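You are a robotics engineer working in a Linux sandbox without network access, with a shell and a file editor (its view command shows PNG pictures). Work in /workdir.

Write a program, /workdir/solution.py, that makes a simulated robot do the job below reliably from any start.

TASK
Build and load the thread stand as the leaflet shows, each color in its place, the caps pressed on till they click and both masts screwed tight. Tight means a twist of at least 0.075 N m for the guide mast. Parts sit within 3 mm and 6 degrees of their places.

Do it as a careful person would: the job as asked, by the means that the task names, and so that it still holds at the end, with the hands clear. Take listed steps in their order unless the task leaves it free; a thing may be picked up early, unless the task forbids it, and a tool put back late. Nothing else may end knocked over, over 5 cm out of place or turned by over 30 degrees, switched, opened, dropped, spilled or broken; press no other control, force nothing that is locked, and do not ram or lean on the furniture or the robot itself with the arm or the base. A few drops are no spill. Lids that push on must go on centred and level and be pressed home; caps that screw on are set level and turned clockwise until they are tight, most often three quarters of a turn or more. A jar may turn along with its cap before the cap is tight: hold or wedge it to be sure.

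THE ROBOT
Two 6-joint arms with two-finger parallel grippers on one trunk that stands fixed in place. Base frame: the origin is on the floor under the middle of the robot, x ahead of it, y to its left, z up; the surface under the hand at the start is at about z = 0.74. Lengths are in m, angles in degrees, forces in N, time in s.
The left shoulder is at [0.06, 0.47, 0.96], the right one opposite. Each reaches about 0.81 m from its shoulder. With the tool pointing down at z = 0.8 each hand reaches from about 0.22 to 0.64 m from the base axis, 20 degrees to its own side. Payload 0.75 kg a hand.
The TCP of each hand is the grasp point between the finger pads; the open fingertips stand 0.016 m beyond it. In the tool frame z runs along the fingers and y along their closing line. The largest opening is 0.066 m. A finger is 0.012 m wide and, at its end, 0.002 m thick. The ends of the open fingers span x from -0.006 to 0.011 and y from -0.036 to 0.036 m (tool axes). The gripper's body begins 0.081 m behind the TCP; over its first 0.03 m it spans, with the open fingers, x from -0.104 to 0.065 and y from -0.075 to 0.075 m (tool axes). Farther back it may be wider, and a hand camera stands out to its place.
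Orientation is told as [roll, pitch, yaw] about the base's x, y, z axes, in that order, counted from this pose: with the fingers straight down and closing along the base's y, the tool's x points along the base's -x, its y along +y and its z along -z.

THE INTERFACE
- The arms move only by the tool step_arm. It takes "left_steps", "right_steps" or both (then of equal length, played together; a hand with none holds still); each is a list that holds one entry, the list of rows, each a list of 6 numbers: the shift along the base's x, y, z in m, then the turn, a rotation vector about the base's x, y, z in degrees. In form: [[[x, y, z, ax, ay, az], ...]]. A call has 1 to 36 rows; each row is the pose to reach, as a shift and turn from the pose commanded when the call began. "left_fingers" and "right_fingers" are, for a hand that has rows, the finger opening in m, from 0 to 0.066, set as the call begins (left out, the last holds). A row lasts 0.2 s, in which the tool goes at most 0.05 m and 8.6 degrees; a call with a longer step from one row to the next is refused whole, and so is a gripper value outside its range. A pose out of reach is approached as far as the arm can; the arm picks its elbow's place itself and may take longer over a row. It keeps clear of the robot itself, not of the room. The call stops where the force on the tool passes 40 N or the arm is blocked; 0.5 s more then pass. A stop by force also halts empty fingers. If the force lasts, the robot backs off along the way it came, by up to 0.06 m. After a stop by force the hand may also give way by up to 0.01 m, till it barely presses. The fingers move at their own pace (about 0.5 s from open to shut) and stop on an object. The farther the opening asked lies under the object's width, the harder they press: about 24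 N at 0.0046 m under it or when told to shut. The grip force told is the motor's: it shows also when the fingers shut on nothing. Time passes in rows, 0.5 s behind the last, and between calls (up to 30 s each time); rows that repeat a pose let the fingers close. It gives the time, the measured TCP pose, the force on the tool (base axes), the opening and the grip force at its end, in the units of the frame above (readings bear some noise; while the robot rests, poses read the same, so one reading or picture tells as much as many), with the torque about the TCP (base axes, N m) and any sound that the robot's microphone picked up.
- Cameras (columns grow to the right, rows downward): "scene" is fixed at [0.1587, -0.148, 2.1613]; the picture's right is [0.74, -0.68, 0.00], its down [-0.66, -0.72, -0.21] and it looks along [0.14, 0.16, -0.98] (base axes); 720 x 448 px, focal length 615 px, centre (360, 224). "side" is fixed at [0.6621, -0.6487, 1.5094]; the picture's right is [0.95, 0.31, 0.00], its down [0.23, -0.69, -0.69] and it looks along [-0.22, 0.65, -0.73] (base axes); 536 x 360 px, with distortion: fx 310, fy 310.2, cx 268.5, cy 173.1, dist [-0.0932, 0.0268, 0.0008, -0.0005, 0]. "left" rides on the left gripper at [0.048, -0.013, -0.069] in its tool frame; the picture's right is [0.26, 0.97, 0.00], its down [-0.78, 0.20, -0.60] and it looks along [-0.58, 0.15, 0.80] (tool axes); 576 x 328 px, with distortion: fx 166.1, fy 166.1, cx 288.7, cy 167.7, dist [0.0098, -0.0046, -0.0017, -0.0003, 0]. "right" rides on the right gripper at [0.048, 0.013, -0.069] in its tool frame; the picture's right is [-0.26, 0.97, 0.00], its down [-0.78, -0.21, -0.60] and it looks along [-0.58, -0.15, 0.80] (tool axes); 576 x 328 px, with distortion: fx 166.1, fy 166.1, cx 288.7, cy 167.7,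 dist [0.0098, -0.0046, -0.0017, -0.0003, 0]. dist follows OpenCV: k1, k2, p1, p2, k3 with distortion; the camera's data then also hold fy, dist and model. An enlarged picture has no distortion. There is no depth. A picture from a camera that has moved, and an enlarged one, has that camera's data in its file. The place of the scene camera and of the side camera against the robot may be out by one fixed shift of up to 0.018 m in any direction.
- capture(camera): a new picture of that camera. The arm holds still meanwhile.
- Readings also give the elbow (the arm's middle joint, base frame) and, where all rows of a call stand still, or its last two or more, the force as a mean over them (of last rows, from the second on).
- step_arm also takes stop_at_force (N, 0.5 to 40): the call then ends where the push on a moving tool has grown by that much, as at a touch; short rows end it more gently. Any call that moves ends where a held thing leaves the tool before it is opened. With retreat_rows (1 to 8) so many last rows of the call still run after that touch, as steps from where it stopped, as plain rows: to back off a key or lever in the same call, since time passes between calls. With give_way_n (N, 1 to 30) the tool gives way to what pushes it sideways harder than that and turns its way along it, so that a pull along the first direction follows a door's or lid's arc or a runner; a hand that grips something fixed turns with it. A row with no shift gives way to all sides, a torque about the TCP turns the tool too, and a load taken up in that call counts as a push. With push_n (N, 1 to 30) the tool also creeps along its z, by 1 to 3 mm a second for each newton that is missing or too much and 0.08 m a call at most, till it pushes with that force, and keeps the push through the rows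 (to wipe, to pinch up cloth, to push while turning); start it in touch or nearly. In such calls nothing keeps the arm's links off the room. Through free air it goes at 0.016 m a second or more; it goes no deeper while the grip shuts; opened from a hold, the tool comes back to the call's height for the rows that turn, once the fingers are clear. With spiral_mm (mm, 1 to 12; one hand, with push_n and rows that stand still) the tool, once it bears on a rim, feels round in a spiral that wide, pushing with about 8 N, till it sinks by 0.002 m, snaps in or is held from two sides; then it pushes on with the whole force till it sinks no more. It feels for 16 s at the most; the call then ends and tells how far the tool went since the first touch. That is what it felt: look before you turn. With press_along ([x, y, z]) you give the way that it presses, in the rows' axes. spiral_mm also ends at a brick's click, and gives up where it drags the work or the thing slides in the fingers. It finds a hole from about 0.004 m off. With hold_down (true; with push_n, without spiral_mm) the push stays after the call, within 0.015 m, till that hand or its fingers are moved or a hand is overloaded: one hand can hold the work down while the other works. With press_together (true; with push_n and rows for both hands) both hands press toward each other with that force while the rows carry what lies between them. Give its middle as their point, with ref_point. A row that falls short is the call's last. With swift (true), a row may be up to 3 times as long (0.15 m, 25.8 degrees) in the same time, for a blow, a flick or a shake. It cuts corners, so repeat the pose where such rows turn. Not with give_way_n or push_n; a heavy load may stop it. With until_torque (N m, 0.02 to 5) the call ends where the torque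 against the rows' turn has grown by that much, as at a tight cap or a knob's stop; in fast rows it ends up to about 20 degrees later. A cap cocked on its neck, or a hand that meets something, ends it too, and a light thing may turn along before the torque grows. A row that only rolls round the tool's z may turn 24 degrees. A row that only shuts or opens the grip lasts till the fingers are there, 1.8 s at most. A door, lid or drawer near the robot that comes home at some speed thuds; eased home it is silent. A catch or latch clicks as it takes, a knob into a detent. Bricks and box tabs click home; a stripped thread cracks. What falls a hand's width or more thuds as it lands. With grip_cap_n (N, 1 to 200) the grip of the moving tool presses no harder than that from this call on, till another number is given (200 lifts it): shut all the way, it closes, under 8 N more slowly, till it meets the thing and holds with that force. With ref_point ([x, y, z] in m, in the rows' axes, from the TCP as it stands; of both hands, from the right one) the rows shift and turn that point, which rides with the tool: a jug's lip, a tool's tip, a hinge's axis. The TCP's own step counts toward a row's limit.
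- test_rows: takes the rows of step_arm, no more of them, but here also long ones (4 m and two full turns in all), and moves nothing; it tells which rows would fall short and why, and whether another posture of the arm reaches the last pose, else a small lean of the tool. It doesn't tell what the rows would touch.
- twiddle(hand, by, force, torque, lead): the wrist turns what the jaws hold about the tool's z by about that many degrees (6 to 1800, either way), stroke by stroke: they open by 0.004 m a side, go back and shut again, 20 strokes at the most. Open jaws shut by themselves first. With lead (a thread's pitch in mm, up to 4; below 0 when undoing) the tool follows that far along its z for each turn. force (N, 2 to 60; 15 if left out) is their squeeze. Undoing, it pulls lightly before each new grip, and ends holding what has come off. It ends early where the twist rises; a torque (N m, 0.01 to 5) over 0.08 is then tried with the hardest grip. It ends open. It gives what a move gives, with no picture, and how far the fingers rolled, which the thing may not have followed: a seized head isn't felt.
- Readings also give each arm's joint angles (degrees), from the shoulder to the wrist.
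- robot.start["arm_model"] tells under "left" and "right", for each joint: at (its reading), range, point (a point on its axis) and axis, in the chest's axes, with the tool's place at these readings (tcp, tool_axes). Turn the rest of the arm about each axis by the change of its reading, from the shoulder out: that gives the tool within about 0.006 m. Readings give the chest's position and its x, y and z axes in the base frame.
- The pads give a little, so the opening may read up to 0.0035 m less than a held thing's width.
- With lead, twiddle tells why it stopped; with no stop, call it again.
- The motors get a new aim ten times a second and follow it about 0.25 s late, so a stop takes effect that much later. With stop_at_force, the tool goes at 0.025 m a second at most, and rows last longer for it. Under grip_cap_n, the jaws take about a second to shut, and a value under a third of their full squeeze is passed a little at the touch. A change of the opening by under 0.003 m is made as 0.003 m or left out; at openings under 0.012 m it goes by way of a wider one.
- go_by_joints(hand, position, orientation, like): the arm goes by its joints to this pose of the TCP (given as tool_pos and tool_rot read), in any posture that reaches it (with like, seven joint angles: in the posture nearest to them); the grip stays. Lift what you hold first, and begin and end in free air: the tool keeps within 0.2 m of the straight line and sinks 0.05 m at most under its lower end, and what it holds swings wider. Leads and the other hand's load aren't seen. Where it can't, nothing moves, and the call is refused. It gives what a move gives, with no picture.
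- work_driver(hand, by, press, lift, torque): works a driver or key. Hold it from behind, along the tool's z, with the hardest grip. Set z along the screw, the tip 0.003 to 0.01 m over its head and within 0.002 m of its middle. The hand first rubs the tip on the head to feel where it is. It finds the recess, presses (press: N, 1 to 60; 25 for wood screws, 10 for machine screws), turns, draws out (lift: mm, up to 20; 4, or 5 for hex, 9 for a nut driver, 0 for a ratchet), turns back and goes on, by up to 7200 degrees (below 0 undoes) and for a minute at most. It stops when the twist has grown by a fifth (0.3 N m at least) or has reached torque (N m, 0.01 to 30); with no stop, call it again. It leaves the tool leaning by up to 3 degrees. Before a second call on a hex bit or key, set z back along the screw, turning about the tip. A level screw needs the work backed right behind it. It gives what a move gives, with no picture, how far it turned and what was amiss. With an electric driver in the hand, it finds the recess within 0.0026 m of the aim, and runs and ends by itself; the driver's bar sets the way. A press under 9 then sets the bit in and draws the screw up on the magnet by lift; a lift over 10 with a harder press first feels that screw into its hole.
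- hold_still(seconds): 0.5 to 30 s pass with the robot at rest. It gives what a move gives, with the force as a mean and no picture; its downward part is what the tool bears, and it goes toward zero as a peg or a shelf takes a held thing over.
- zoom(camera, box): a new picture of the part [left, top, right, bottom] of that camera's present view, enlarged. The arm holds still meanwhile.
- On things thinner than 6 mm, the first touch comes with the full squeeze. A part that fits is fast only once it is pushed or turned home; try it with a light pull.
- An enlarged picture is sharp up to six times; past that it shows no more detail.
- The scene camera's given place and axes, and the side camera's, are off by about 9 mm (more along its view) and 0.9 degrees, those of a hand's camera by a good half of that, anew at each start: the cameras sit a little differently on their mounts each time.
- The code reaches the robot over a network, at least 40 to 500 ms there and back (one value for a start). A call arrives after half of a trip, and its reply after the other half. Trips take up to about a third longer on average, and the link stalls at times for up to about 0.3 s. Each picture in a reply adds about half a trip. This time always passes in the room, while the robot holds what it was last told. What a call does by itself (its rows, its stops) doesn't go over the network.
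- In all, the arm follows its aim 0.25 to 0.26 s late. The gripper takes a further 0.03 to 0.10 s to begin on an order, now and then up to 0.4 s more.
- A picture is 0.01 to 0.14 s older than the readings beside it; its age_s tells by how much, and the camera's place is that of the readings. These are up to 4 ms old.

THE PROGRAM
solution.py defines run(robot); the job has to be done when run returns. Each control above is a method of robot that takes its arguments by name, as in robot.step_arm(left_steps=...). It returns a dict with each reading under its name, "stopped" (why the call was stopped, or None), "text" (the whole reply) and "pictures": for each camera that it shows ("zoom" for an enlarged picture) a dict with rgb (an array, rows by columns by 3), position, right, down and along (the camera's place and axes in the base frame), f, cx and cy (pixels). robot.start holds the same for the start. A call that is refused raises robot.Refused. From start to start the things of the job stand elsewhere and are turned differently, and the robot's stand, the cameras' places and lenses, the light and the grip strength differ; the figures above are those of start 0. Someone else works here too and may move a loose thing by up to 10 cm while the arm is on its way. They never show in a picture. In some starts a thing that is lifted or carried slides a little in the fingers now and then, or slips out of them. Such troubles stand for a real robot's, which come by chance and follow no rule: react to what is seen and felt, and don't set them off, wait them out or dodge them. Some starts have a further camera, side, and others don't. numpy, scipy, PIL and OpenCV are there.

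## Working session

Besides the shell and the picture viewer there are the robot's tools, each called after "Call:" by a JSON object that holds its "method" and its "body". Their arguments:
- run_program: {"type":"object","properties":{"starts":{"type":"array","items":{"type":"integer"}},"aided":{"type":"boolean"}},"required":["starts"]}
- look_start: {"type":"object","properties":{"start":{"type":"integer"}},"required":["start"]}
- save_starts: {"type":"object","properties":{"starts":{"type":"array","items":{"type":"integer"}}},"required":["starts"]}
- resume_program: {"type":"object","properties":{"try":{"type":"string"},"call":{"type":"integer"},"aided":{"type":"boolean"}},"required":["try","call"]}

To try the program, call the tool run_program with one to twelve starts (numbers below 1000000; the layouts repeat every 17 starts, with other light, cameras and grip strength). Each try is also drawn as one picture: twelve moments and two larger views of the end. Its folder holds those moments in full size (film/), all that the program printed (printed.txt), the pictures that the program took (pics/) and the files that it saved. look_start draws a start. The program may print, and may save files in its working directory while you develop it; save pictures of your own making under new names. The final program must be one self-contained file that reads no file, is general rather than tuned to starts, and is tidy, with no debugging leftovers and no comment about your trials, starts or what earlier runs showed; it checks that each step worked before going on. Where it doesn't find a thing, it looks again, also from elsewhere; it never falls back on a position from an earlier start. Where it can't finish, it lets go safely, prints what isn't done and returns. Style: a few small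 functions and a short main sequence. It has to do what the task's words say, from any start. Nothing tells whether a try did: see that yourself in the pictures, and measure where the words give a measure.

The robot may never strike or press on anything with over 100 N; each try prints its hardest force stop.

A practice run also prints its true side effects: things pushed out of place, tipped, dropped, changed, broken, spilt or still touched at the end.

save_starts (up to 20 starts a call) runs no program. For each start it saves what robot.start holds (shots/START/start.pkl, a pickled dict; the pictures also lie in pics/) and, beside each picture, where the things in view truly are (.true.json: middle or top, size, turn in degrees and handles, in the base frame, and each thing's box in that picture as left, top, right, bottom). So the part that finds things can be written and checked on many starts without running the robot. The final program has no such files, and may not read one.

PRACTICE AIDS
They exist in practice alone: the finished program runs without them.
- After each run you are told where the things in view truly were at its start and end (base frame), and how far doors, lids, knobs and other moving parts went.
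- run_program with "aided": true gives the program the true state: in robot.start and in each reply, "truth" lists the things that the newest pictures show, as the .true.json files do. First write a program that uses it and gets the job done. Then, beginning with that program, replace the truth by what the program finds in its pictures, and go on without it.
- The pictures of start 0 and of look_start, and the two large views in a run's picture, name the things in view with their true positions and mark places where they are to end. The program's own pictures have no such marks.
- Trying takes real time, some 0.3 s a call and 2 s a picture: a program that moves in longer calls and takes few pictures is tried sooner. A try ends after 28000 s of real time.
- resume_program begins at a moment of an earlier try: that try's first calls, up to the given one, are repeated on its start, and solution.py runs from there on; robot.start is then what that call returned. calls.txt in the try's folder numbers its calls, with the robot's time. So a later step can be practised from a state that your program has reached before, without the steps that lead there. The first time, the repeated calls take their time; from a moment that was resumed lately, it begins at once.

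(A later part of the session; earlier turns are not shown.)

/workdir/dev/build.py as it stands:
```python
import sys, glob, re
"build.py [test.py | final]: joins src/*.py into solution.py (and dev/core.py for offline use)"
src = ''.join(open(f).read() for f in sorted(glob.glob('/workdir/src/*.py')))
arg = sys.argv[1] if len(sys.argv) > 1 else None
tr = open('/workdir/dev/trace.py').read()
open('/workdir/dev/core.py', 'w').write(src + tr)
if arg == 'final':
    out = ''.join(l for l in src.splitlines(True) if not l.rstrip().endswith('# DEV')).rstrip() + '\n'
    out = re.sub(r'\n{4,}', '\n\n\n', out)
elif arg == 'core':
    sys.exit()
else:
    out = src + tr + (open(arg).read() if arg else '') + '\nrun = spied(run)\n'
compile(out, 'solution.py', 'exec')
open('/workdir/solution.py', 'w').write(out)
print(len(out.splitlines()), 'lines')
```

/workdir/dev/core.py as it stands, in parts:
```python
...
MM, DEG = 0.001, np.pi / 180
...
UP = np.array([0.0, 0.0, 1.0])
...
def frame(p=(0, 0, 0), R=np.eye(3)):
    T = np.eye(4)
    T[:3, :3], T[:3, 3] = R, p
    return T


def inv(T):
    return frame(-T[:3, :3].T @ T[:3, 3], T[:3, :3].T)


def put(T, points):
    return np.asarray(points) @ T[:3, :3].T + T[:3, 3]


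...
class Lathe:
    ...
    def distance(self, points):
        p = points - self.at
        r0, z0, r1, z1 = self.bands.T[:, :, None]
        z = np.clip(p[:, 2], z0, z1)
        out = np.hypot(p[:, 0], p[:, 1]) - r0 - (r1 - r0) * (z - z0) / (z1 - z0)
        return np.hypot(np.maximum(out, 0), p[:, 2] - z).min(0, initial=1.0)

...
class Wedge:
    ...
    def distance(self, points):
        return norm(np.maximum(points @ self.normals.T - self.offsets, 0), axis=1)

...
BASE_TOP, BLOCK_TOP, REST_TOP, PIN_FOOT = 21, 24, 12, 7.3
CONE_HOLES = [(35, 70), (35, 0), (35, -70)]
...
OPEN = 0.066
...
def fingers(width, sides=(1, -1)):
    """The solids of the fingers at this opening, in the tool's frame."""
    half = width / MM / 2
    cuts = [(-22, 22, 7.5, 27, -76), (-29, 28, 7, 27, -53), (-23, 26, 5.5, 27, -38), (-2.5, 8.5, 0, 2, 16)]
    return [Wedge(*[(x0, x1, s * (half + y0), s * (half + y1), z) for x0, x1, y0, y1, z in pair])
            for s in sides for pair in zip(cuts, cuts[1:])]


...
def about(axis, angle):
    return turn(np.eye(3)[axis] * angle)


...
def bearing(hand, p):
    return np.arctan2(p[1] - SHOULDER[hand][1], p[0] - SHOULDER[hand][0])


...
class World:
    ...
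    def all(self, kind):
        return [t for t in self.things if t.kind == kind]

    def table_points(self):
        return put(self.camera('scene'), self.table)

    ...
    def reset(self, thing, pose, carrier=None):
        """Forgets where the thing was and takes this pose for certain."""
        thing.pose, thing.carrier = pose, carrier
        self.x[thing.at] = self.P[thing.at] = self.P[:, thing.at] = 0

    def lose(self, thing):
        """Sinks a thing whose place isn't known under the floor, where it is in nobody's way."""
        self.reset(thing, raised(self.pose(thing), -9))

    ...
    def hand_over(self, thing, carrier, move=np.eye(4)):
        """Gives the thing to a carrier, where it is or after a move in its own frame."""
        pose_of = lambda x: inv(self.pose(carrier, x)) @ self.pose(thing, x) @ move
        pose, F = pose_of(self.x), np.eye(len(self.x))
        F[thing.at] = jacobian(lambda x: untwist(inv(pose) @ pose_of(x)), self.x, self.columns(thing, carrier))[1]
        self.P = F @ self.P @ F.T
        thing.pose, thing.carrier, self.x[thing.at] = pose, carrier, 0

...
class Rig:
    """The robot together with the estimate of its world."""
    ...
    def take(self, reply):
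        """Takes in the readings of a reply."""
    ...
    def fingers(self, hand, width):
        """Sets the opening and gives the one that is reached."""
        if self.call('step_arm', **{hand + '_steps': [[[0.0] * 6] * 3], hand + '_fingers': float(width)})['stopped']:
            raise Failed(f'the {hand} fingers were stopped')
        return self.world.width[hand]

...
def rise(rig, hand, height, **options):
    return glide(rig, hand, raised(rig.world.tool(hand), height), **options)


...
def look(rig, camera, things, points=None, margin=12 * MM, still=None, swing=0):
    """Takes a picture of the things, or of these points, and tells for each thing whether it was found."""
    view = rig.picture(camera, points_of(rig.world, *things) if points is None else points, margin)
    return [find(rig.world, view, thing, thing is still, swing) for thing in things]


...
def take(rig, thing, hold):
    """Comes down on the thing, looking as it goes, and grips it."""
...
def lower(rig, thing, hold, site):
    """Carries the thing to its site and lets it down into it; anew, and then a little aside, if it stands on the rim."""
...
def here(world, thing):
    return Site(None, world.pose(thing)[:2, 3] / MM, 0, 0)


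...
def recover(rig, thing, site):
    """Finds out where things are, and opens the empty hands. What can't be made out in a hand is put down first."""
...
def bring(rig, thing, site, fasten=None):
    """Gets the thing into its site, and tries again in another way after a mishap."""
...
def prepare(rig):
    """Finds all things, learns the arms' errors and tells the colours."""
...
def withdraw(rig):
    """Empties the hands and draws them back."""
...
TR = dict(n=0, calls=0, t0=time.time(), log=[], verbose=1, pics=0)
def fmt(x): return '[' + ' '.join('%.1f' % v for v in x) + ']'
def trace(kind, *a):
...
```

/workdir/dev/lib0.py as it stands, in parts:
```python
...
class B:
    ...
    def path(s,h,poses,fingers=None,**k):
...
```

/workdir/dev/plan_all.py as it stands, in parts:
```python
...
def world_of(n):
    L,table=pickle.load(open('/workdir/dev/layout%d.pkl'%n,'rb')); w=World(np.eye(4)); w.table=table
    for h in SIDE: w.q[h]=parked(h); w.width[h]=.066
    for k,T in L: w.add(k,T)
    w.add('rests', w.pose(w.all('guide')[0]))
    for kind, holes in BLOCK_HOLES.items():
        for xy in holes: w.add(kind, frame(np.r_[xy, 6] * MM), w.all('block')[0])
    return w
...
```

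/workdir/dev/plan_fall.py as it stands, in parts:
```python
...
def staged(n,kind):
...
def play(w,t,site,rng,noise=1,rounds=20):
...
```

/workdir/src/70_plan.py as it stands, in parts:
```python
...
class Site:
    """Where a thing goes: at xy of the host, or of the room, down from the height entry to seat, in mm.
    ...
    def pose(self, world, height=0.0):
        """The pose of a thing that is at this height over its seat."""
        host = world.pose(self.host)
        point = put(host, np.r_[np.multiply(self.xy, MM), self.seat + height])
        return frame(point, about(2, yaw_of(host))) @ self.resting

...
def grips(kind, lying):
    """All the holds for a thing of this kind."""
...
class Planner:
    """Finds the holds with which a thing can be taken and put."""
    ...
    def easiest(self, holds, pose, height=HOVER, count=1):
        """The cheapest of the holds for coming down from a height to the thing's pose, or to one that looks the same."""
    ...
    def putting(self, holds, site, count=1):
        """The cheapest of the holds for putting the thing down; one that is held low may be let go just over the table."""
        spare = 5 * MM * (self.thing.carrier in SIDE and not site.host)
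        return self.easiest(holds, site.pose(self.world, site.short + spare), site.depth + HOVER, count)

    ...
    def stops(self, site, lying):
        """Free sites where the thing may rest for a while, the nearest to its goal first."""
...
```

```bash
cd /workdir; export OMP_NUM_THREADS=1 OPENBLAS_NUM_THREADS=1; cat dev/t_drop.py; echo -----; cat dev/t_right.py; echo -----; cut -c1-200 dev/trace.py
mkdir -p /tmp/old && cp /tmp/core_056.py /tmp/old/core.py && sed 's#/workdir/dev.)#/tmp/old'"'"')#' dev/plan_all.py > /tmp/old/plan_all.py && sed 's#/workdir/dev.)#/tmp/old'"'"')#' dev/plan_fall.py > /tmp/old/plan_fall.py; head -2 /tmp/old/plan_all.py
cat > /tmp/pm.py <<'E'
import sys; sys.path.insert(0,sys.argv[1])
from plan_fall import *
print(hasattr(Planner,'raising'),file=sys.stderr)
for n in range(17):
    for i in (0,1):
        w,t,s=staged(n,'mast')
        if i: w.reset(t,world_of(n).all('mast')[0].pose)
        print(n,i,*play(w,t,s,np.random.default_rng(n),1,8),flush=True)
E
timeout 100 python /tmp/pm.py /tmp/old > /tmp/b1.txt & timeout 100 python /tmp/pm.py /workdir/dev > /tmp/b2.txt & wait; wc -l /tmp/b1.txt /tmp/b2.txt; diff /tmp/b1.txt /tmp/b2.txt; grep -c " ok " /tmp/b2.txt
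```

```text
# ---- deliberate drops
_lower, _drive, _bring = lower, Rig.drive, bring
DR = {}
def lower(rig, thing, hold, site):
    if 'rng' not in DR:
        DR['rng'] = rng = np.random.default_rng(int(abs(sum(rig.robot.start['left_tool_pos']) + sum(rig.robot.start['right_ft_force'])) * 1e4))
        kinds = ['cone pin', 'seat', 'cone', 'spool pin', 'reel', 'cap', 'bobbin', 'mast', 'guide']
        p = np.array(DROP_P, float)
        DR['plan'] = list(rng.choice(kinds, DROP_N, replace=False, p=p / p.sum()))
    rng = DR['rng']
    if thing.kind in DR['plan'] and rng.random() < 1.01 / sum(not t.done for t in rig.world.all(thing.kind)):
        DR['plan'].remove(thing.kind); DR['armed'] = thing
    return _lower(rig, thing, hold, site)
def drive(rig, hand, path, *a, **k):
    thing = DR.get('armed')
    if thing is None or thing.carrier != hand: return _drive(rig, hand, path, *a, **k)
    DR['armed'] = None; corners = [rig.world.q[hand], *path]
    dense = np.vstack([np.linspace(a, b, 2 + int(abs(b - a).max() / (2 * DEG)))[1:] for a, b in zip(corners, corners[1:])])
    n = max(1, int(DR['rng'].uniform(0, 0.9) * len(dense)))
    _drive(rig, hand, [*dense[:n:3], dense[n - 1]])
    print('DROP', thing, 'at', fmt(put(rig.world.pose(thing), thing.shape.middle) / MM), 'call', TR['calls'])
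    _drive(rig, hand, [dense[min(n + 2, len(dense) - 1)]], min(OPEN, rig.world.width[hand] + 0.03))
    rig.fingers(hand, 0)
    raise Failed('it was dropped')
Rig.drive = drive
def bring(rig, thing, site, fasten=None):
    try: _bring(rig, thing, site, fasten)
    except Failed as e:
        if thing.kind in ('cone pin', 'spool pin', 'mast', 'guide') or thing.carrier in SIDE: raise
        print('SKIP', thing, e)
DROP_P, DROP_N = [1.5, 1.5, 2, 1, 1.5, 1, 1, 2, 3], 4
-----

def run(robot):
    rig = Rig(robot); prepare(rig); world = rig.world
    for kind in ('seat', 'cap', 'seat', 'cap', 'bobbin'):
        try:
            thing = [t for t in world.all(kind) if not t.done][0]
            P = Planner(world, thing); near = here(world, thing); starts = P.easiest(grips(kind, False), world.pose(thing), count=20)
            legs = []
            for up, stop in product((0.008, 0.02, 0.035, 0.05, 0.07), list(islice(Planner(world, thing).stops(near, False), 0, 60, 6))):
                for yaw in spins(8):
                    R = about(1, (85 if kind == 'bobbin' else 105) * DEG)
                    s = Site(None, stop.xy, 740, 740, 0, yaw @ frame((up - (thing.shape.points @ R[2]).min()) * UP, R))
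                    legs += [(h.cost, h, s) for h in P.putting(starts, s)]
                if legs: break
            if not legs: print('NO WAY TO TOPPLE', kind); thing.done = True; continue
            _, hold, s = min(legs, key=lambda l: l[0])
            take(rig, thing, hold); rise(rig, hold.hand, 35 * MM); look(rig, hold.hand, [thing])
            lower(rig, thing, hold, s); world.hand_over(thing, None); rig.fingers(hold.hand, OPEN); rise(rig, hold.hand, 50 * MM)
            print('TOPPLED', kind, up, 'call', TR['calls'], fmt(world.pose(thing)[:3, 3] / MM)); world.lose(thing)
            recover(rig, thing, near); print('FOUND', fmt(world.pose(thing)[:3, 3] / MM), fmt(world.pose(thing)[:3, 2] * 10))
            goal = next(Planner(world, thing).stops(near, False)); goal.resting = np.eye(4)
            bring(rig, thing, goal); print('RIGHTED', kind, 'call', TR['calls'], fmt(world.pose(thing)[:3, 3] / MM))
        except Failed as e:
            print('FAILED', kind, e); withdraw(rig)
        thing.done = True
    withdraw(rig)
-----

# ---- dev only
import pickle, time, os, sys, traceback
np.set_printoptions(linewidth=220, suppress=True, precision=2)
TR = dict(n=0, calls=0, t0=time.time(), log=[], verbose=1, pics=0)
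def fmt(x): return '[' + ' '.join('%.1f' % v for v in x) + ']'
def trace(kind, *a):
    if kind == 'see':
        view, shape, C, x, hiders, share, surprise, item, moved = a
        TR['n'] += 1
        name = getattr(item, 'kind', 'finger').replace(' ', '_')
        uv0 = view.outline(shape, C, hiders, 9)[1]; uv = view.outline(shape, C @ twist(x), hiders, 6)[1]
        print('   see %d #%d %s %s n%d sh %.2f sur %.1f d%s r%s%s' % (TR['n'], TR['calls'], view.camera[0], name, len(uv), share, surprise, fmt(x[:3] / MM), fmt(x[3:] / DEG), ' MOVED %.0f' % moved if 
        if TR.get('draw', 1):
            im = view.rgb.copy()
            for u, col in ((uv0, (255, 0, 0)), (uv, (0, 255, 0))):
                for p in u: cv2.circle(im, tuple(int(c) for c in p * 16), 11, col, -1, cv2.LINE_AA, 4)
            cv2.putText(im, '%d %s %s %.2f' % (TR['n'], view.camera, name, share), (4, 16), 0, .55, (0, 255, 255), 1, cv2.LINE_AA)
            cv2.imwrite(TR.get('dir', '') + 'see_%04d.jpg' % TR['n'], im[..., ::-1], [cv2.IMWRITE_JPEG_QUALITY, 88])
    elif kind == 'rethink':
        thing, move, f0, f1 = a; x = untwist(move @ twist(f1.x)); TR['rethink'] = (x, f0, f1)
        if f1.merit > 1.02 * f0.merit: print('   rethink %s d%s r%s sh %.2f -> %.2f merit x%.2f' % (thing, fmt(x[:3] / MM), fmt(x[3:] / DEG), f0.share, f1.share, f1.merit / max(f0.merit, 1e-3)))
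    elif kind == 'drive':
        hand, slack, err, r = a
        if TR['verbose'] > 1 or r['stopped']:
            print('   drive #%d %s t%.0f slack %s err %s F %s w %.1f %s' % (TR['calls'], hand[0], r['clock'], np.round(slack / DEG, 2), np.round(err / DEG, 2), fmt(r[hand + '_ft_force']), r[hand + '_w
    elif kind == 'settle':
        if TR['verbose'] > 1: print('   settle', a[0][0], np.round(a[1], 2), np.round(a[2], 2))
    else:
        print('#%d' % TR['calls'], kind, *a)
class Spy:
    "records every call; pictures are kept as png bytes"
    def __init__(s, robot):
        s.robot, s.start, s.Refused = robot, robot.start, robot.Refused
        TR['log'].append(('start', {}, s.pack(robot.start)))
    def pack(s, r):
        r = dict(r)
        r['pictures'] = {k: {**p, 'rgb': cv2.imencode('.jpg', p['rgb'], [cv2.IMWRITE_JPEG_QUALITY, 97, cv2.IMWRITE_JPEG_SAMPLING_FACTOR, cv2.IMWRITE_JPEG_SAMPLING_FACTOR_444])[1]} for k, p in r.get('p
        return r
    def __getattr__(s, name):
        def f(**k):
            if time.time() - TR['t0'] > 6500: raise TimeoutError('dev limit')
            r = getattr(s.robot, name)(**k); TR['calls'] += 1
            TR['log'].append((name, k, s.pack(r)))
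            extra = [l for l in r.get('text', '').splitlines() if not l.startswith(('clock', 'left', 'right', 'chest')) and name != 'zoom']
            if extra: print('#%d TEXT' % TR['calls'], extra)
            if 'truth' in r: TR['truth'] = r['truth']
            return r
        return f
def unpack(r):
    r = dict(r); r['pictures'] = {k: {**p, 'rgb': cv2.imdecode(p['rgb'], 1)} for k, p in r['pictures'].items()}; return r
def spied(main):
    def run(robot):
        out = sys.stdout; sys.stdout = open('trace.txt', 'w', buffering=1)
        try: main(Spy(robot))
        except Exception as e: traceback.print_exc(file=sys.stdout); out.write('EXC %r\n' % e)
        finally:
            sys.stdout = out
            for l in open('trace.txt'):
                if l[0] not in ' #T' or l.startswith('Trying'): print(l[:110].rstrip())
            pickle.dump(TR['log'], open('log.pkl', 'wb')); print('real time %.0f s, cpu %.0f s, calls %d' % (time.time() - TR['t0'], time.process_time(), TR['calls']))
    return run
def checkpoint(rig, name, **extra):
    w = rig.world; ix = lambda c: w.things.index(c) if isinstance(c, Thing) else c
    things = [dict(t.__dict__, shape=None, home=None, carrier=ix(t.carrier)) for t in w.things]
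    pickle.dump(dict(world={**w.__dict__, 'things': things}, slack=rig.slack, lens=rig.lens, reading={k: v for k, v in rig.reading.items() if k != 'pictures'}, extra=extra), open('ck_%s.pkl' % name, '
    print('CK', name, 'call', TR['calls'])
def restore(robot, path):
    d = pickle.load(open(path, 'rb')); rig = Rig.__new__(Rig); w = World.__new__(World); w.__dict__.update(d['world'])
    ts = [Thing(t['kind'], None, None, None) for t in w.things]
    for t, s in zip(ts, w.things): t.__dict__.update(s, shape=SHAPES[s['kind']], carrier=ts[s['carrier']] if isinstance(s['carrier'], int) else s['carrier'])
    w.things = ts; rig.sounds = ''; rig.world, rig.robot, rig.slack, rig.lens, rig.reading = w, robot, d['slack'], d['lens'], d['reading']
    return rig, d['extra']
import sys; sys.path.insert(0,'/tmp/old')
from core import *
  34 /tmp/b1.txt
  34 /tmp/b2.txt
  68 total
34
False
True
```

```bash
cd /workdir; cat > dev/t_relay.py <<'E'

def run(robot):
    rig = Rig(robot); prepare(rig); world = rig.world; base = world.all('base')[0]
    rng = np.random.default_rng(int(abs(sum(robot.start['left_tool_pos'])) * 1e4))
    for kind in ('cone', 'reel', 'cone pin'):
        try:
            thing = min(world.all(kind), key=lambda t: world.pose(t)[0, 3])
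            P = Planner(world, thing); near = here(world, thing); starts = P.easiest(grips(kind, False), world.pose(thing), count=20)
            legs = []
            spots = [p for p in world.table_points() if 0.38 < p[0] < 0.56 and abs(p[1]) < 0.5 and p[1] * near.xy[1] > 0]
            room = lambda p: min(t.shape.distance(put(inv(world.pose(t)), np.array([p + [-0.025, 0, 0.01]]))).min() for t in world.things if t is not thing)
            for p in sorted(spots, key=lambda p: -min(room(p), 0.09) + 0.02 * abs(p[1]))[:6]:
                hand = 'left' if p[1] > 0 else 'right'
                for yaw in bearing(hand, p) + np.pi + rng.uniform(-25, 25, 3) * DEG:
                    R = about(1, 48 * DEG)
                    s = Site(None, p[:2] / MM, 740, 740, 0, frame(R=about(2, yaw)) @ frame((0.004 - (thing.shape.points @ R[2]).min()) * UP, R))
                    legs += [(h.cost, h, s) for h in P.putting(starts, s)]
                if legs: break
            if not legs: print('NO WAY TO TOPPLE', kind); continue
            _, hold, s = min(legs, key=lambda l: l[0])
            take(rig, thing, hold); rise(rig, hold.hand, 35 * MM); look(rig, hold.hand, [thing])
            lower(rig, thing, hold, s); world.hand_over(thing, None); rig.fingers(hold.hand, OPEN); rise(rig, hold.hand, 50 * MM)
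            print('TOPPLED', kind, 'call', TR['calls'], fmt(world.pose(thing)[:3, 3] / MM)); world.lose(thing)
            recover(rig, thing, near); print('FOUND', fmt(world.pose(thing)[:3, 3] / MM), fmt(world.pose(thing)[:3, 2] * 10))
            if 'pin' in kind: goal = Site(base, CONE_HOLES[1], BASE_TOP, PIN_FOOT)
            else: goal = next(Planner(world, thing).stops(near, False))
            bring(rig, thing, goal); print('RIGHTED', kind, 'call', TR['calls'], fmt(world.pose(thing)[:3, 3] / MM))
        except Failed as e:
            print('FAILED', kind, e); withdraw(rig)
    withdraw(rig)
E
python dev/build.py dev/t_relay.py
```

```text
2141 lines
```

Call:
{"method": "run_program", "body": {"starts": [202,207,212,189]}}

```text
start 202: the program ran to its end; ended at 378 s after 174 calls; force stops 0; side effects: none; picture: runs/059_start202/film.png
truly, at the start (base frame, m): thread stand base middle [0.465, -0.05, 0.759], turned -90.0 degrees; cone pin middle [0.495, -0.315, 0.791], turned -84.0 degrees; cone seat middle [0.663, 0.146, 0.756], turned -21.0 degrees; thread cone middle [0.419, 0.313, 0.775], turned 33.0 degrees; cone pin middle [0.5, -0.365, 0.791], turned -84.0 degrees; cone seat middle [0.516, 0.177, 0.756], turned -7.0 degrees; thread cone middle [0.342, 0.018, 0.775], turned 86.0 degrees; cone pin middle [0.505, -0.415, 0.791], turned -84.0 degrees; cone seat middle [0.669, 0.24, 0.756], turned -171.0 degrees; thread cone middle [0.534, 0.254, 0.775], turned 168.0 degrees; spool pin middle [0.447, -0.345, 0.784], turned -84.0 degrees; thread reel middle [0.458, 0.412, 0.765], turned 109.0 degrees; spool pin middle [0.452, -0.395, 0.784], turned -84.0 degrees; thread reel middle [0.324, 0.264, 0.765], turned 164.0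 degrees; wound bobbin middle [0.35, -0.122, 0.746], turned -161.0 degrees; thread guide middle [0.621, -0.044, 0.756], turned -92.0 degrees
truly, at the end (base frame, m): thread stand base middle [0.465, -0.05, 0.759], turned -90.0 degrees; cone pin middle [0.5, -0.05, 0.793], turned 102.0 degrees; cone seat middle [0.663, 0.146, 0.756], turned -21.0 degrees; thread cone middle [0.419, 0.313, 0.775], turned 33.0 degrees; cone pin middle [0.5, -0.365, 0.791], turned -84.0 degrees; cone seat middle [0.516, 0.177, 0.756], turned -7.0 degrees; thread cone middle [0.324, 0.033, 0.775], turned 66.0 degrees; cone pin middle [0.505, -0.415, 0.791], turned -84.0 degrees; cone seat middle [0.669, 0.24, 0.756], turned -171.0 degrees; thread cone middle [0.534, 0.254, 0.775], turned 168.0 degrees; spool pin middle [0.447, -0.345, 0.784], turned -84.0 degrees; thread reel middle [0.458, 0.412, 0.765], turned 109.0 degrees; spool pin middle [0.452, -0.395, 0.784], turned -84.0 degrees; thread reel middle [0.311, 0.183, 0.765], turned 165.0 degrees; wound bobbin middle [0.35, -0.122, 0.746], turned -161.0 degrees; thread guide middle [0.621, -0.044, 0.756], turned -92.0 degrees
FOUND [439.6 195.8 761.8] [-9.5 2.9 -0.9]
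RIGHTED cone call 102 [329.1 33.1 739.8]
FAILED reel the pink reel is not where it was
FOUND [416.8 -481.0 744.0] [-9.4 -3.3 0.0]
RIGHTED cone pin call 173 [504.9 -50.2 745.9]
real time 358 s, cpu 68 s, calls 174

start 207: the program ran to its end; ended at 566 s after 309 calls; force stops 0; side effects: none; picture: runs/059_start207/film.png
truly, at the start (base frame, m): thread stand base middle [0.473, -0.047, 0.759], turned -90.0 degrees; cone pin middle [0.49, -0.255, 0.791], turned -91.0 degrees; cone seat middle [0.433, 0.23, 0.756], turned 53.0 degrees; thread cone middle [0.36, -0.009, 0.775], turned 11.0 degrees; cone pin middle [0.489, -0.305, 0.791], turned -91.0 degrees; cone seat middle [0.388, 0.34, 0.756], turned -22.0 degrees; thread cone middle [0.582, 0.299, 0.775], turned 3.0 degrees; cone pin middle [0.489, -0.355, 0.791], turned -91.0 degrees; cone seat middle [0.309, 0.239, 0.756], turned -41.0 degrees; thread cone middle [0.46, 0.435, 0.775], turned 47.0 degrees; spool pin middle [0.44, -0.28, 0.784], turned -91.0 degrees; thread reel middle [0.515, 0.296, 0.765], turned -108.0 degrees; spool pin middle [0.439, -0.33, 0.784], turned -91.0 degrees; thread reel middle [0.343, 0.165, 0.765], turned 139.0 degrees; wound bobbin middle [0.317, -0.355, 0.746], turned -176.0 degrees; thread guide middle [0.616, -0.02, 0.756], turned -78.0 degrees
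truly, at the end (base frame, m): thread stand base middle [0.473, -0.047, 0.759], turned -90.0 degrees; cone pin middle [0.49, -0.255, 0.791], turned -91.0 degrees; cone seat middle [0.433, 0.23, 0.756], turned 53.0 degrees; thread cone middle [0.318, 0.002, 0.775], turned -173.0 degrees; cone pin middle [0.489, -0.305, 0.791], turned -91.0 degrees; cone seat middle [0.388, 0.34, 0.756], turned -22.0 degrees; thread cone middle [0.582, 0.299, 0.775], turned 3.0 degrees; cone pin middle [0.508, -0.047, 0.793], turned 18.0 degrees; cone seat middle [0.309, 0.239, 0.756], turned -41.0 degrees; thread cone middle [0.46, 0.435, 0.775], turned 47.0 degrees; spool pin middle [0.44, -0.28, 0.784], turned -91.0 degrees; thread reel middle [0.515, 0.296, 0.765], turned -108.0 degrees; spool pin middle [0.439, -0.33, 0.784], turned -91.0 degrees; thread reel middle [0.359, 0.161, 0.765], turned -36.0 degrees; wound bobbin middle [0.317, -0.355, 0.746], turned -176.0 degrees; thread guide middle [0.616, -0.02, 0.756], turned -78.0 degrees
FOUND [432.4 -483.3 763.5] [-9.5 3.1 -1.0]
RIGHTED cone call 108 [319.1 0.3 739.8]
FOUND [386.3 490.4 757.3] [-9.8 -2.2 -0.0]
RIGHTED reel call 245 [357.7 157.8 739.7]
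FOUND [357.2 -456.9 744.1] [9.7 -2.5 0.0]
RIGHTED cone pin call 306 [507.1 -50.7 746.8]
real time 585 s, cpu 152 s, calls 309

start 212: the program ran to its end; ended at 584 s after 317 calls; force stops 0; side effects: none; picture: runs/059_start212/film.png
truly, at the start (base frame, m): thread stand base middle [0.475, -0.112, 0.759], turned -89.0 degrees; cone pin middle [0.504, -0.313, 0.791], turned -91.0 degrees; cone seat middle [0.322, 0.061, 0.756], turned -141.0 degrees; thread cone middle [0.347, -0.083, 0.775], turned 138.0 degrees; cone pin middle [0.503, -0.363, 0.791], turned -91.0 degrees; cone seat middle [0.405, 0.36, 0.756], turned 118.0 degrees; thread cone middle [0.429, 0.118, 0.775], turned 162.0 degrees; cone pin middle [0.502, -0.413, 0.791], turned -91.0 degrees; cone seat middle [0.354, 0.14, 0.756], turned 63.0 degrees; thread cone middle [0.308, 0.265, 0.775], turned -35.0 degrees; spool pin middle [0.454, -0.337, 0.784], turned -91.0 degrees; thread reel middle [0.542, 0.247, 0.765], turned -25.0 degrees; spool pin middle [0.453, -0.387, 0.784], turned -91.0 degrees; thread reel middle [0.518, 0.093, 0.765], turned -133.0 degrees; wound bobbin middle [0.46, -0.469, 0.746], turned 147.0 degrees; thread guide middle [0.598, -0.085, 0.756], turned -92.0 degrees
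truly, at the end (base frame, m): thread stand base middle [0.475, -0.112, 0.759], turned -89.0 degrees; cone pin middle [0.504, -0.313, 0.791], turned -92.0 degrees; cone seat middle [0.322, 0.061, 0.756], turned -141.0 degrees; thread cone middle [0.347, -0.083, 0.775], turned 138.0 degrees; cone pin middle [0.502, -0.363, 0.791], turned -92.0 degrees; cone seat middle [0.405, 0.36, 0.756], turned 118.0 degrees; thread cone middle [0.429, 0.118, 0.775], turned 162.0 degrees; cone pin middle [0.51, -0.111, 0.793], turned -156.0 degrees; cone seat middle [0.354, 0.14, 0.756], turned 63.0 degrees; thread cone middle [0.296, 0.254, 0.775], turned 35.0 degrees; spool pin middle [0.453, -0.337, 0.784], turned -92.0 degrees; thread reel middle [0.542, 0.247, 0.765], turned -25.0 degrees; spool pin middle [0.452, -0.387, 0.784], turned -92.0 degrees; thread reel middle [0.535, 0.091, 0.765], turned 42.0 degrees; wound bobbin middle [0.46, -0.469, 0.746], turned 147.0 degrees; thread guide middle [0.598, -0.085, 0.756], turned -92.0 degrees
FOUND [370.5 245.8 761.5] [-10.0 0.1 -0.9]
RIGHTED cone call 125 [305.8 249.2 739.9]
FOUND [455.3 264.0 756.6] [-8.7 4.9 -0.0]
RIGHTED reel call 185 [544.0 87.9 739.1]
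FOUND [382.4 -469.2 744.0] [-9.2 -3.9 -0.0]
Trying again, as the right arm was held up (stopped in row 7 (right hand): the held thing left the tool; the c
RIGHTED cone pin call 316 [518.3 -115.1 745.6]
real time 563 s, cpu 119 s, calls 317

start 189: the program ran to its end; ended at 384 s after 233 calls; force stops 0; side effects: none; picture: runs/059_start189/film.png
truly, at the start (base frame, m): thread stand base middle [0.465, 0.05, 0.759], turned -90.0 degrees; cone pin middle [0.5, -0.17, 0.791], turned -90.0 degrees; cone seat middle [0.321, 0.301, 0.756], turned 116.0 degrees; thread cone middle [0.62, 0.218, 0.775], turned -53.0 degrees; cone pin middle [0.5, -0.22, 0.791], turned -90.0 degrees; cone seat middle [0.418, 0.387, 0.756], turned 137.0 degrees; thread cone middle [0.592, 0.506, 0.775], turned -158.0 degrees; cone pin middle [0.5, -0.27, 0.791], turned -90.0 degrees; cone seat middle [0.407, 0.547, 0.756], turned -123.0 degrees; thread cone middle [0.45, 0.292, 0.775], turned -114.0 degrees; spool pin middle [0.45, -0.195, 0.784], turned -90.0 degrees; thread reel middle [0.318, 0.201, 0.765], turned 161.0 degrees; spool pin middle [0.45, -0.245, 0.784], turned -90.0 degrees; thread reel middle [0.305, 0.106, 0.765], turned 148.0 degrees; wound bobbin middle [0.594, -0.255, 0.746], turned -88.0 degrees; thread guide middle [0.602, -0.007, 0.756], turned -86.0 degrees
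truly, at the end (base frame, m): thread stand base middle [0.465, 0.05, 0.759], turned -90.0 degrees; cone pin middle [0.5, 0.05, 0.793], turned 50.0 degrees; cone seat middle [0.321, 0.301, 0.756], turned 116.0 degrees; thread cone middle [0.62, 0.218, 0.775], turned -53.0 degrees; cone pin middle [0.499, -0.22, 0.791], turned -90.0 degrees; cone seat middle [0.418, 0.387, 0.756], turned 137.0 degrees; thread cone middle [0.592, 0.506, 0.775], turned -158.0 degrees; cone pin middle [0.5, -0.27, 0.791], turned -90.0 degrees; cone seat middle [0.407, 0.547, 0.756], turned -123.0 degrees; thread cone middle [0.433, 0.285, 0.775], turned 52.0 degrees; spool pin middle [0.449, -0.195, 0.784], turned -90.0 degrees; thread reel middle [0.318, 0.201, 0.765], turned 161.0 degrees; spool pin middle [0.45, -0.245, 0.784], turned -90.0 degrees; thread reel middle [0.313, 0.087, 0.765], turned -111.0 degrees; wound bobbin middle [0.594, -0.255, 0.746], turned -88.0 degrees; thread guide middle [0.602, -0.007, 0.756], turned -86.0 degrees
FOUND [511.0 287.2 761.3] [-9.9 0.6 -0.9]
RIGHTED cone call 105 [441.9 287.8 740.0]
FOUND [515.7 482.0 756.8] [-10.0 0.7 -0.0]
RIGHTED reel call 164 [322.4 87.5 739.1]
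FOUND [398.9 -466.6 743.9] [10.0 -0.4 -0.0]
RIGHTED cone pin call 230 [509.3 50.2 746.2]
real time 393 s, cpu 86 s, calls 233
```

```bash
cd /workdir; python dev/build.py final; for d in runs/059_start*; do echo $d; grep -E "== leg|TOPPLED|FOUND|RIGHTED|FAILED|Trying|grip" $d/trace.txt | cut -c1-110; done
```

```text
2012 lines
runs/059_start189
#52 grip blue cone 37.5
TOPPLED cone call 64 [521.8 288.1 757.7]
FOUND [511.0 287.2 761.3] [-9.9 0.6 -0.9]
#86 == leg blue cone left cost 2.2 goal  t144
#92 grip blue cone 36.7
#94 == leg blue cone left cost 0.3 goal held t160
RIGHTED cone call 105 [441.9 287.8 740.0]
#113 grip pink reel 32.8
TOPPLED reel call 125 [520.8 488.4 754.8]
FOUND [515.7 482.0 756.8] [-10.0 0.7 -0.0]
#145 == leg pink reel left cost 4.5 goal  t240
#151 grip pink reel 32.5
#153 == leg pink reel left cost 1.8 goal held t256
RIGHTED reel call 164 [322.4 87.5 739.1]
#173 grip cone pin 6.4
TOPPLED cone pin call 185 [482.0 -471.7 744.6]
FOUND [398.9 -466.6 743.9] [10.0 -0.4 -0.0]
#202 == leg cone pin right cost 3.4 stop  t338
#208 grip cone pin 6.4
#210 == leg cone pin right cost 0.8 stop held t349
RIGHTED cone pin call 230 [509.3 50.2 746.2]
runs/059_start202
#52 grip yellow cone 36.5
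TOPPLED cone call 62 [446.8 195.0 759.1]
FOUND [439.6 195.8 761.8] [-9.5 2.9 -0.9]
#83 == leg yellow cone left cost 1.6 goal  t188
#89 grip yellow cone 38.9
#91 == leg yellow cone left cost 0.3 goal held t207
RIGHTED cone call 102 [329.1 33.1 739.8]
FAILED reel the pink reel is not where it was
#113 grip cone pin 6.5
TOPPLED cone pin call 125 [408.4 -485.3 743.7]
FOUND [416.8 -481.0 744.0] [-9.4 -3.3 0.0]
#141 == leg cone pin right cost 4.3 stop  t314
#149 grip cone pin 6.5
#151 == leg cone pin right cost 0.8 stop held t331
RIGHTED cone pin call 173 [504.9 -50.2 745.9]
runs/059_start207
#53 grip red cone 36.7
TOPPLED cone call 65 [442.9 -478.4 757.4]
FOUND [432.4 -483.3 763.5] [-9.5 3.1 -1.0]
#88 == leg red cone right cost 2.0 goal  t171
#95 grip red cone 37.9
#97 == leg red cone right cost 0.3 goal held t189
RIGHTED cone call 108 [319.1 0.3 739.8]
#117 grip pink reel 31.7
TOPPLED reel call 129 [395.5 480.2 755.1]
FOUND [386.3 490.4 757.3] [-9.8 -2.2 -0.0]
#209 == leg pink reel left cost 2.0 stop  t390
#215 grip pink reel 32.2
#217 == leg pink reel left cost 0.2 stop held t410
#226 == leg pink reel left cost 1.9 goal  t430
#232 grip pink reel 32.9
#234 == leg pink reel left cost 0.7 goal held t442
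RIGHTED reel call 245 [357.7 157.8 739.7]
#254 grip cone pin 6.5
TOPPLED cone pin call 266 [441.6 -478.4 744.4]
FOUND [357.2 -456.9 744.1] [9.7 -2.5 0.0]
#282 == leg cone pin right cost 3.2 stop  t524
#288 grip cone pin 6.7
#290 == leg cone pin right cost 0.6 stop held t536
RIGHTED cone pin call 306 [507.1 -50.7 746.8]
runs/059_start212
#52 grip blue cone 36.0
TOPPLED cone call 64 [388.0 245.1 758.1]
FOUND [370.5 245.8 761.5] [-10.0 0.1 -0.9]
#89 == leg blue cone left cost 1.7 stop  t177
#95 grip blue cone 38.2
#97 == leg blue cone left cost 0.4 stop held t199
#106 == leg blue cone left cost 1.5 goal  t216
#112 grip blue cone 38.5
#114 == leg blue cone left cost 0.6 goal held t231
RIGHTED cone call 125 [305.8 249.2 739.9]
#133 grip pink reel 32.8
TOPPLED reel call 145 [463.3 248.7 754.5]
FOUND [455.3 264.0 756.6] [-8.7 4.9 -0.0]
#166 == leg pink reel left cost 3.2 goal  t322
#172 grip pink reel 32.5
#174 == leg pink reel left cost 0.9 goal held t341
RIGHTED reel call 185 [544.0 87.9 739.1]
#196 grip cone pin 6.6
TOPPLED cone pin call 208 [382.1 -470.3 744.7]
FOUND [382.4 -469.2 744.0] [-9.2 -3.9 -0.0]
#222 == leg cone pin right cost 4.2 stop  t432
#228 grip cone pin 6.6
#230 == leg cone pin right cost 0.6 stop held t445
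#239 == leg cone pin right cost 3.8 stop  t460
#245 grip cone pin 6.6
Trying again, as the right arm was held up (stopped in row 7 (right hand): the held thing left the tool; the c
#262 == leg cone pin right cost 3.0 stop  t501
#268 grip cone pin 6.4
#270 == leg cone pin right cost 0.2 stop held t515
#292 == leg cone pin right cost 0.5 goal  t544
#300 grip cone pin 6.6
#302 == leg cone pin right cost 0.2 goal held t561
RIGHTED cone pin call 316 [518.3 -115.1 745.6]
```

```bash
cd /workdir; awk '/TOPPLED reel/{f=1} /FOUND/{if(f&&++n>=1){print;exit}} f' runs/059_start207/trace.txt | cut -c1-150 | head -90; python - <<'E'
s=open('solution.py').read().splitlines()
print([(i+1,len(l)) for i,l in enumerate(s) if len(l)>125], sum('DEV' in l or 'trace(' in l for l in s))
E
diff dev/final_056.py solution.py
```

```text
TOPPLED reel call 129 [395.5 480.2 755.1]
#131 swung left [0.1 1.3 -0.3 -0.7 0.1 0.5]
   see 75 #141 s base n397 sh 0.85 sur 1.8 d[-2.1 -0.4 5.8] r[-0.0 -0.0 -0.0]
   see 76 #141 s guide n231 sh 0.99 sur 0.1 d[-0.3 -0.0 0.5] r[0.0 0.0 0.0]
   see 77 #141 s block n161 sh 0.82 sur 0.6 d[0.7 -0.3 -1.8] r[-0.1 -0.0 0.0]
   see 78 #141 s cap n94 sh 0.90 sur 0.2 d[0.2 0.0 -0.7] r[0.0 -0.0 -0.0]
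   see 79 #141 s cap n92 sh 0.81 sur 0.1 d[-0.0 0.0 0.0] r[0.0 -0.0 -0.0]
   see 80 #141 s cone n150 sh 0.79 sur 1.3 d[-1.9 1.8 1.0] r[0.3 -0.3 0.0]
   see 81 #141 s cone n133 sh 0.65 sur 0.7 d[-0.9 -0.7 1.9] r[-0.1 0.0 0.0]
   see 82 #141 s cone n132 sh 0.87 sur 0.9 d[0.8 1.1 -2.1] r[0.1 -0.1 -0.0]
   see 83 #141 s seat n106 sh 0.75 sur 0.3 d[0.0 -0.0 -0.1] r[0.0 -0.0 -0.0]
   see 84 #141 s seat n98 sh 0.78 sur 0.2 d[-0.0 -0.1 0.2] r[-0.0 -0.0 0.0]
   see 85 #141 s seat n103 sh 0.77 sur 0.1 d[0.0 0.0 -0.2] r[-0.0 -0.0 0.0]
   see 86 #141 s reel n113 sh 0.80 sur 0.4 d[-0.3 -0.3 0.8] r[0.0 -0.0 0.0]
   see 87 #141 s mast n151 sh 0.81 sur 0.5 d[1.5 -0.7 0.5] r[-0.1 -0.1 0.0]
   see 88 #141 s mast n145 sh 0.76 sur 0.9 d[2.7 0.7 -1.1] r[-0.0 0.1 -0.0]
   see 89 #141 s bobbin n71 sh 0.85 sur 0.5 d[-0.4 0.4 1.6] r[0.0 0.0 0.0]
#141 scan reel |53,48,43,49,41,72L,68L,67L,82L,77L
#141 scan reel |53,48,43,49,41,72L,68L,67L,82L,77L
#141 scan reel |53,48,43,49,41,72L,68L,67L,82L,77L
   see 90 #143 r base n273 sh 0.74 sur 1.6 d[-0.8 -0.2 1.4] r[0.0 -0.0 0.1]
#154 scan reel |53,47,36,33,78L,53L,63L,65L,49L
#154 scan reel |53,47,36,33,78L,53L,63L,65L,49L
#154 scan reel |53,47,36,33,78L,53L,63L,65L,49L
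#165 scan reel |43,39,41,50,72L,76L,63L,56L
#165 scan reel |43,39,41,50,72L,76L,63L,56L
#165 scan reel |43,39,41,50,72L,76L,63L,56L
#175 scan reel |47,48,36,38,38,60L,70L,59L,60L,63L
#175 scan reel |47,48,36,38,38,60L,70L,59L,60L,63L
#175 scan reel |47,48,36,38,38,60L,70L,59L,60L,63L
#186 scan reel |66,60,50,47,47,99L,101L,83L,85L,76L
#186 scan reel |66,60,50,47,47,99L,101L,83L,85L,76L
#186 scan reel |66,60,50,47,47,99L,101L,83L,85L,76L
   see 91 #186 l reel n33 sh 0.21 sur 0.9 d[-1.4 -0.1 0.3] r[0.2 -0.6 -0.0]
   see 92 #189 r reel n191 sh 0.08 sur 1.1 d[-5.2 -4.0 -7.8] r[-2.9 2.1 0.1]
   see 93 #189 r reel n192 sh 0.07 sur 0.8 d[-6.0 -4.9 -8.5] r[-3.5 2.5 0.0]
   see 94 #191 r reel n184 sh 0.10 sur 0.6 d[-1.5 -1.1 -1.4] r[1.1 -1.2 -0.0]
   see 95 #191 r reel n195 sh 0.10 sur 1.3 d[-8.0 -9.8 -5.6] r[-4.4 2.1 0.0]
   see 96 #193 r reel n172 sh 0.05 sur 1.0 d[2.2 -0.6 -2.9] r[-4.7 -2.4 0.1]
   see 97 #193 r reel n171 sh 0.06 sur 0.7 d[3.9 -0.2 -0.9] r[-4.5 -3.0 0.0]
   see 98 #203 s base n397 sh 0.86 sur 1.7 d[-2.1 -0.3 5.5] r[-0.0 -0.0 -0.0]
   see 99 #203 s guide n231 sh 0.99 sur 0.1 d[-0.1 -0.0 0.3] r[-0.0 0.0 -0.0]
   see 100 #203 s block n161 sh 0.82 sur 0.6 d[0.6 -0.3 -1.6] r[-0.1 -0.0 0.0]
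   see 101 #203 s cap n94 sh 0.90 sur 0.2 d[0.2 0.0 -0.8] r[0.0 -0.0 -0.0]
   see 102 #203 s cap n92 sh 0.81 sur 0.1 d[-0.1 0.1 0.3] r[0.0 -0.0 -0.0]
   see 103 #203 s cone n152 sh 0.79 sur 0.6 d[-0.4 0.3 1.5] r[0.1 -0.0 -0.0]
   see 104 #203 s cone n133 sh 0.65 sur 0.7 d[-0.8 -0.7 1.7] r[-0.1 0.0 0.0]
   see 105 #203 s cone n132 sh 0.87 sur 0.8 d[0.8 1.0 -2.0] r[0.1 -0.1 -0.0]
   see 106 #203 s seat n106 sh 0.75 sur 0.3 d[0.0 0.1 -0.3] r[0.0 -0.0 -0.0]
   see 107 #203 s seat n98 sh 0.78 sur 0.2 d[-0.0 -0.1 0.1] r[-0.0 -0.0 0.0]
   see 108 #203 s seat n103 sh 0.77 sur 0.0 d[0.1 0.0 -0.1] r[-0.0 0.0 0.0]
   see 109 #203 s reel n113 sh 0.80 sur 0.3 d[-0.4 -0.3 0.9] r[0.0 -0.0 0.0]
   see 110 #203 s mast n151 sh 0.81 sur 0.5 d[1.3 -0.6 0.4] r[-0.1 -0.1 0.0]
   see 111 #203 s mast n145 sh 0.76 sur 0.9 d[2.9 0.8 -1.2] r[-0.0 0.1 -0.0]
   see 112 #203 s bobbin n71 sh 0.85 sur 0.5 d[-0.3 0.3 1.5] r[0.0 0.0 0.0]
#203 scan reel |52,49,43,42,39,69L,67L,100L,78L,63L
#203 scan reel |52,49,43,42,39,69L,67L,100L,78L,63L
#203 scan reel |52,49,43,42,39,69L,67L,100L,78L,63L
   see 113 #203 s reel n96 sh 0.92 sur 5.5 d[0.1 -3.7 0.1] r[-8.2 -0.2 -0.0]
   rethink pink reel d[-0.1 0.8 50.5] r[179.9 0.0 0.1] sh 0.83 -> 0.83 merit x1.11
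   see 114 #205 l reel n200 sh 0.83 sur 0.1 d[-0.1 -0.8 -0.5] r[-0.1 0.1 -0.0]
   see 115 #207 l reel n211 sh 0.90 sur 0.9 d[-0.3 0.7 0.0] r[0.1 -0.2 -0.0]
   see 116 #209 l reel n201 sh 0.83 sur 0.1 d[0.2 -0.0 -0.0] r[0.1 0.0 -0.0]
#209 hue reel [-0.54  0.84  0.99  0.14]
FOUND [386.3 490.4 757.3] [-9.8 -2.2 -0.0]
[] 0
1442c1442,1444
<         found = [(abs(share - 0.4) * 3 + beyond / 3 + abs(skew) / 4, np.inf,
---
>         # A pin that lies beside something may be free only at an end.
>         ends = (0.09, 0.82) if 'pin' in kind else ()
>         found = [(abs(share - 0.4) * 3 + 4 * (share in ends) + beyond / 3 + abs(skew) / 4, np.inf,
1444c1446
<                  for share in (0.25, 0.4, 0.55, 0.7) for tilt in (-75, -60, -52, -45, 65, 75, 90, 105, 120, 130, 138)
---
>                  for share in (0.25, 0.4, 0.55, 0.7, *ends) for tilt in (-75, -60, -52, -45, 65, 75, 90, 105, 120, 130, 138)
1459a1462,1467
> def tipped(kind):
>     """The pose over the origin in which a thing that is set up again may be let go."""
>     R = about(1, TIPPED.get(kind, 0) * DEG)
>     return frame(-(SHAPES[kind].points @ R[2]).min() * UP, R)
> 
> 
1520a1529,1535
>     def raising(self):
>         """The square holds with which a lying thing can be set up, with the hand off the table or, for a pin, the base."""
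>         kind = self.thing.kind
>         ways, ground = tipped(kind) @ spins(2), (2 + (BASE_TOP - PIN_FOOT) * ('pin' in kind)) * MM
>         return [hold for hold in grips(kind, True) if np.allclose(hold.grip, hold.squared) and
>                 any(tool[2, 2] < -0.1 and put(tool, self.corners)[:, 2].min() > ground for tool in ways @ hold.squared)]
> 
1529c1544
<                 ways = [raised(pose, -TABLE) for pose in resting(kind, True)[1::12]]
---
>                 ways = spins(8) @ raised(resting(kind, True)[-1], -TABLE)
1531,1532c1546
<                 R = about(1, TIPPED[kind] * DEG)
<                 ways += list(spins(6) @ frame(-(self.thing.shape.points @ R[2]).min() * UP, R))
---
>                 ways += list(spins(6) @ tipped(kind))
1556c1570,1571
<         return self.easiest(grips(thing.kind, not is_standing(pose)), pose, count=16)
---
>         found = self.easiest(grips(thing.kind, not is_standing(pose)), pose, count=16)
>         return found + self.easiest(self.raising(), pose, count=8) if has_fallen(thing.kind, pose) else found
1566,1567c1581
<             raising = [hold for hold in grips(kind, True) if hold.grip[2, 2] < -0.1]
<             legs += self.detours(starts, raising, self.stops(site, True), best)
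---
>             legs += self.detours(starts, self.raising(), self.stops(site, True), best)
```

```bash
cd /workdir; cp solution.py dev/final_060.py; wc -l solution.py; grep -n "DEV" solution.py | head; python -c "import ast;ast.parse(open('solution.py').read());print('ok')"; diff <(cat dev/final_056.py) solution.py | head -200
```

```text
2012 solution.py
ok
1442c1442,1444
<         found = [(abs(share - 0.4) * 3 + beyond / 3 + abs(skew) / 4, np.inf,
---
>         # A pin that lies beside something may be free only at an end.
>         ends = (0.09, 0.82) if 'pin' in kind else ()
>         found = [(abs(share - 0.4) * 3 + 4 * (share in ends) + beyond / 3 + abs(skew) / 4, np.inf,
1444c1446
<                  for share in (0.25, 0.4, 0.55, 0.7) for tilt in (-75, -60, -52, -45, 65, 75, 90, 105, 120, 130, 138)
---
>                  for share in (0.25, 0.4, 0.55, 0.7, *ends) for tilt in (-75, -60, -52, -45, 65, 75, 90, 105, 120, 130, 138)
1459a1462,1467
> def tipped(kind):
>     """The pose over the origin in which a thing that is set up again may be let go."""
>     R = about(1, TIPPED.get(kind, 0) * DEG)
>     return frame(-(SHAPES[kind].points @ R[2]).min() * UP, R)
> 
> 
1520a1529,1535
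>     def raising(self):
>         """The square holds with which a lying thing can be set up, with the hand off the table or, for a pin, the base."""
>         kind = self.thing.kind
>         ways, ground = tipped(kind) @ spins(2), (2 + (BASE_TOP - PIN_FOOT) * ('pin' in kind)) * MM
>         return [hold for hold in grips(kind, True) if np.allclose(hold.grip, hold.squared) and
>                 any(tool[2, 2] < -0.1 and put(tool, self.corners)[:, 2].min() > ground for tool in ways @ hold.squared)]
> 
1529c1544
<                 ways = [raised(pose, -TABLE) for pose in resting(kind, True)[1::12]]
---
>                 ways = spins(8) @ raised(resting(kind, True)[-1], -TABLE)
1531,1532c1546
<                 R = about(1, TIPPED[kind] * DEG)
<                 ways += list(spins(6) @ frame(-(self.thing.shape.points @ R[2]).min() * UP, R))
---
>                 ways += list(spins(6) @ tipped(kind))
1556c1570,1571
<         return self.easiest(grips(thing.kind, not is_standing(pose)), pose, count=16)
---
>         found = self.easiest(grips(thing.kind, not is_standing(pose)), pose, count=16)
>         return found + self.easiest(self.raising(), pose, count=8) if has_fallen(thing.kind, pose) else found
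1566,1567c1581
<             raising = [hold for hold in grips(kind, True) if hold.grip[2, 2] < -0.1]
<             legs += self.detours(starts, raising, self.stops(site, True), best)
---
>             legs += self.detours(starts, self.raising(), self.stops(site, True), best)
```

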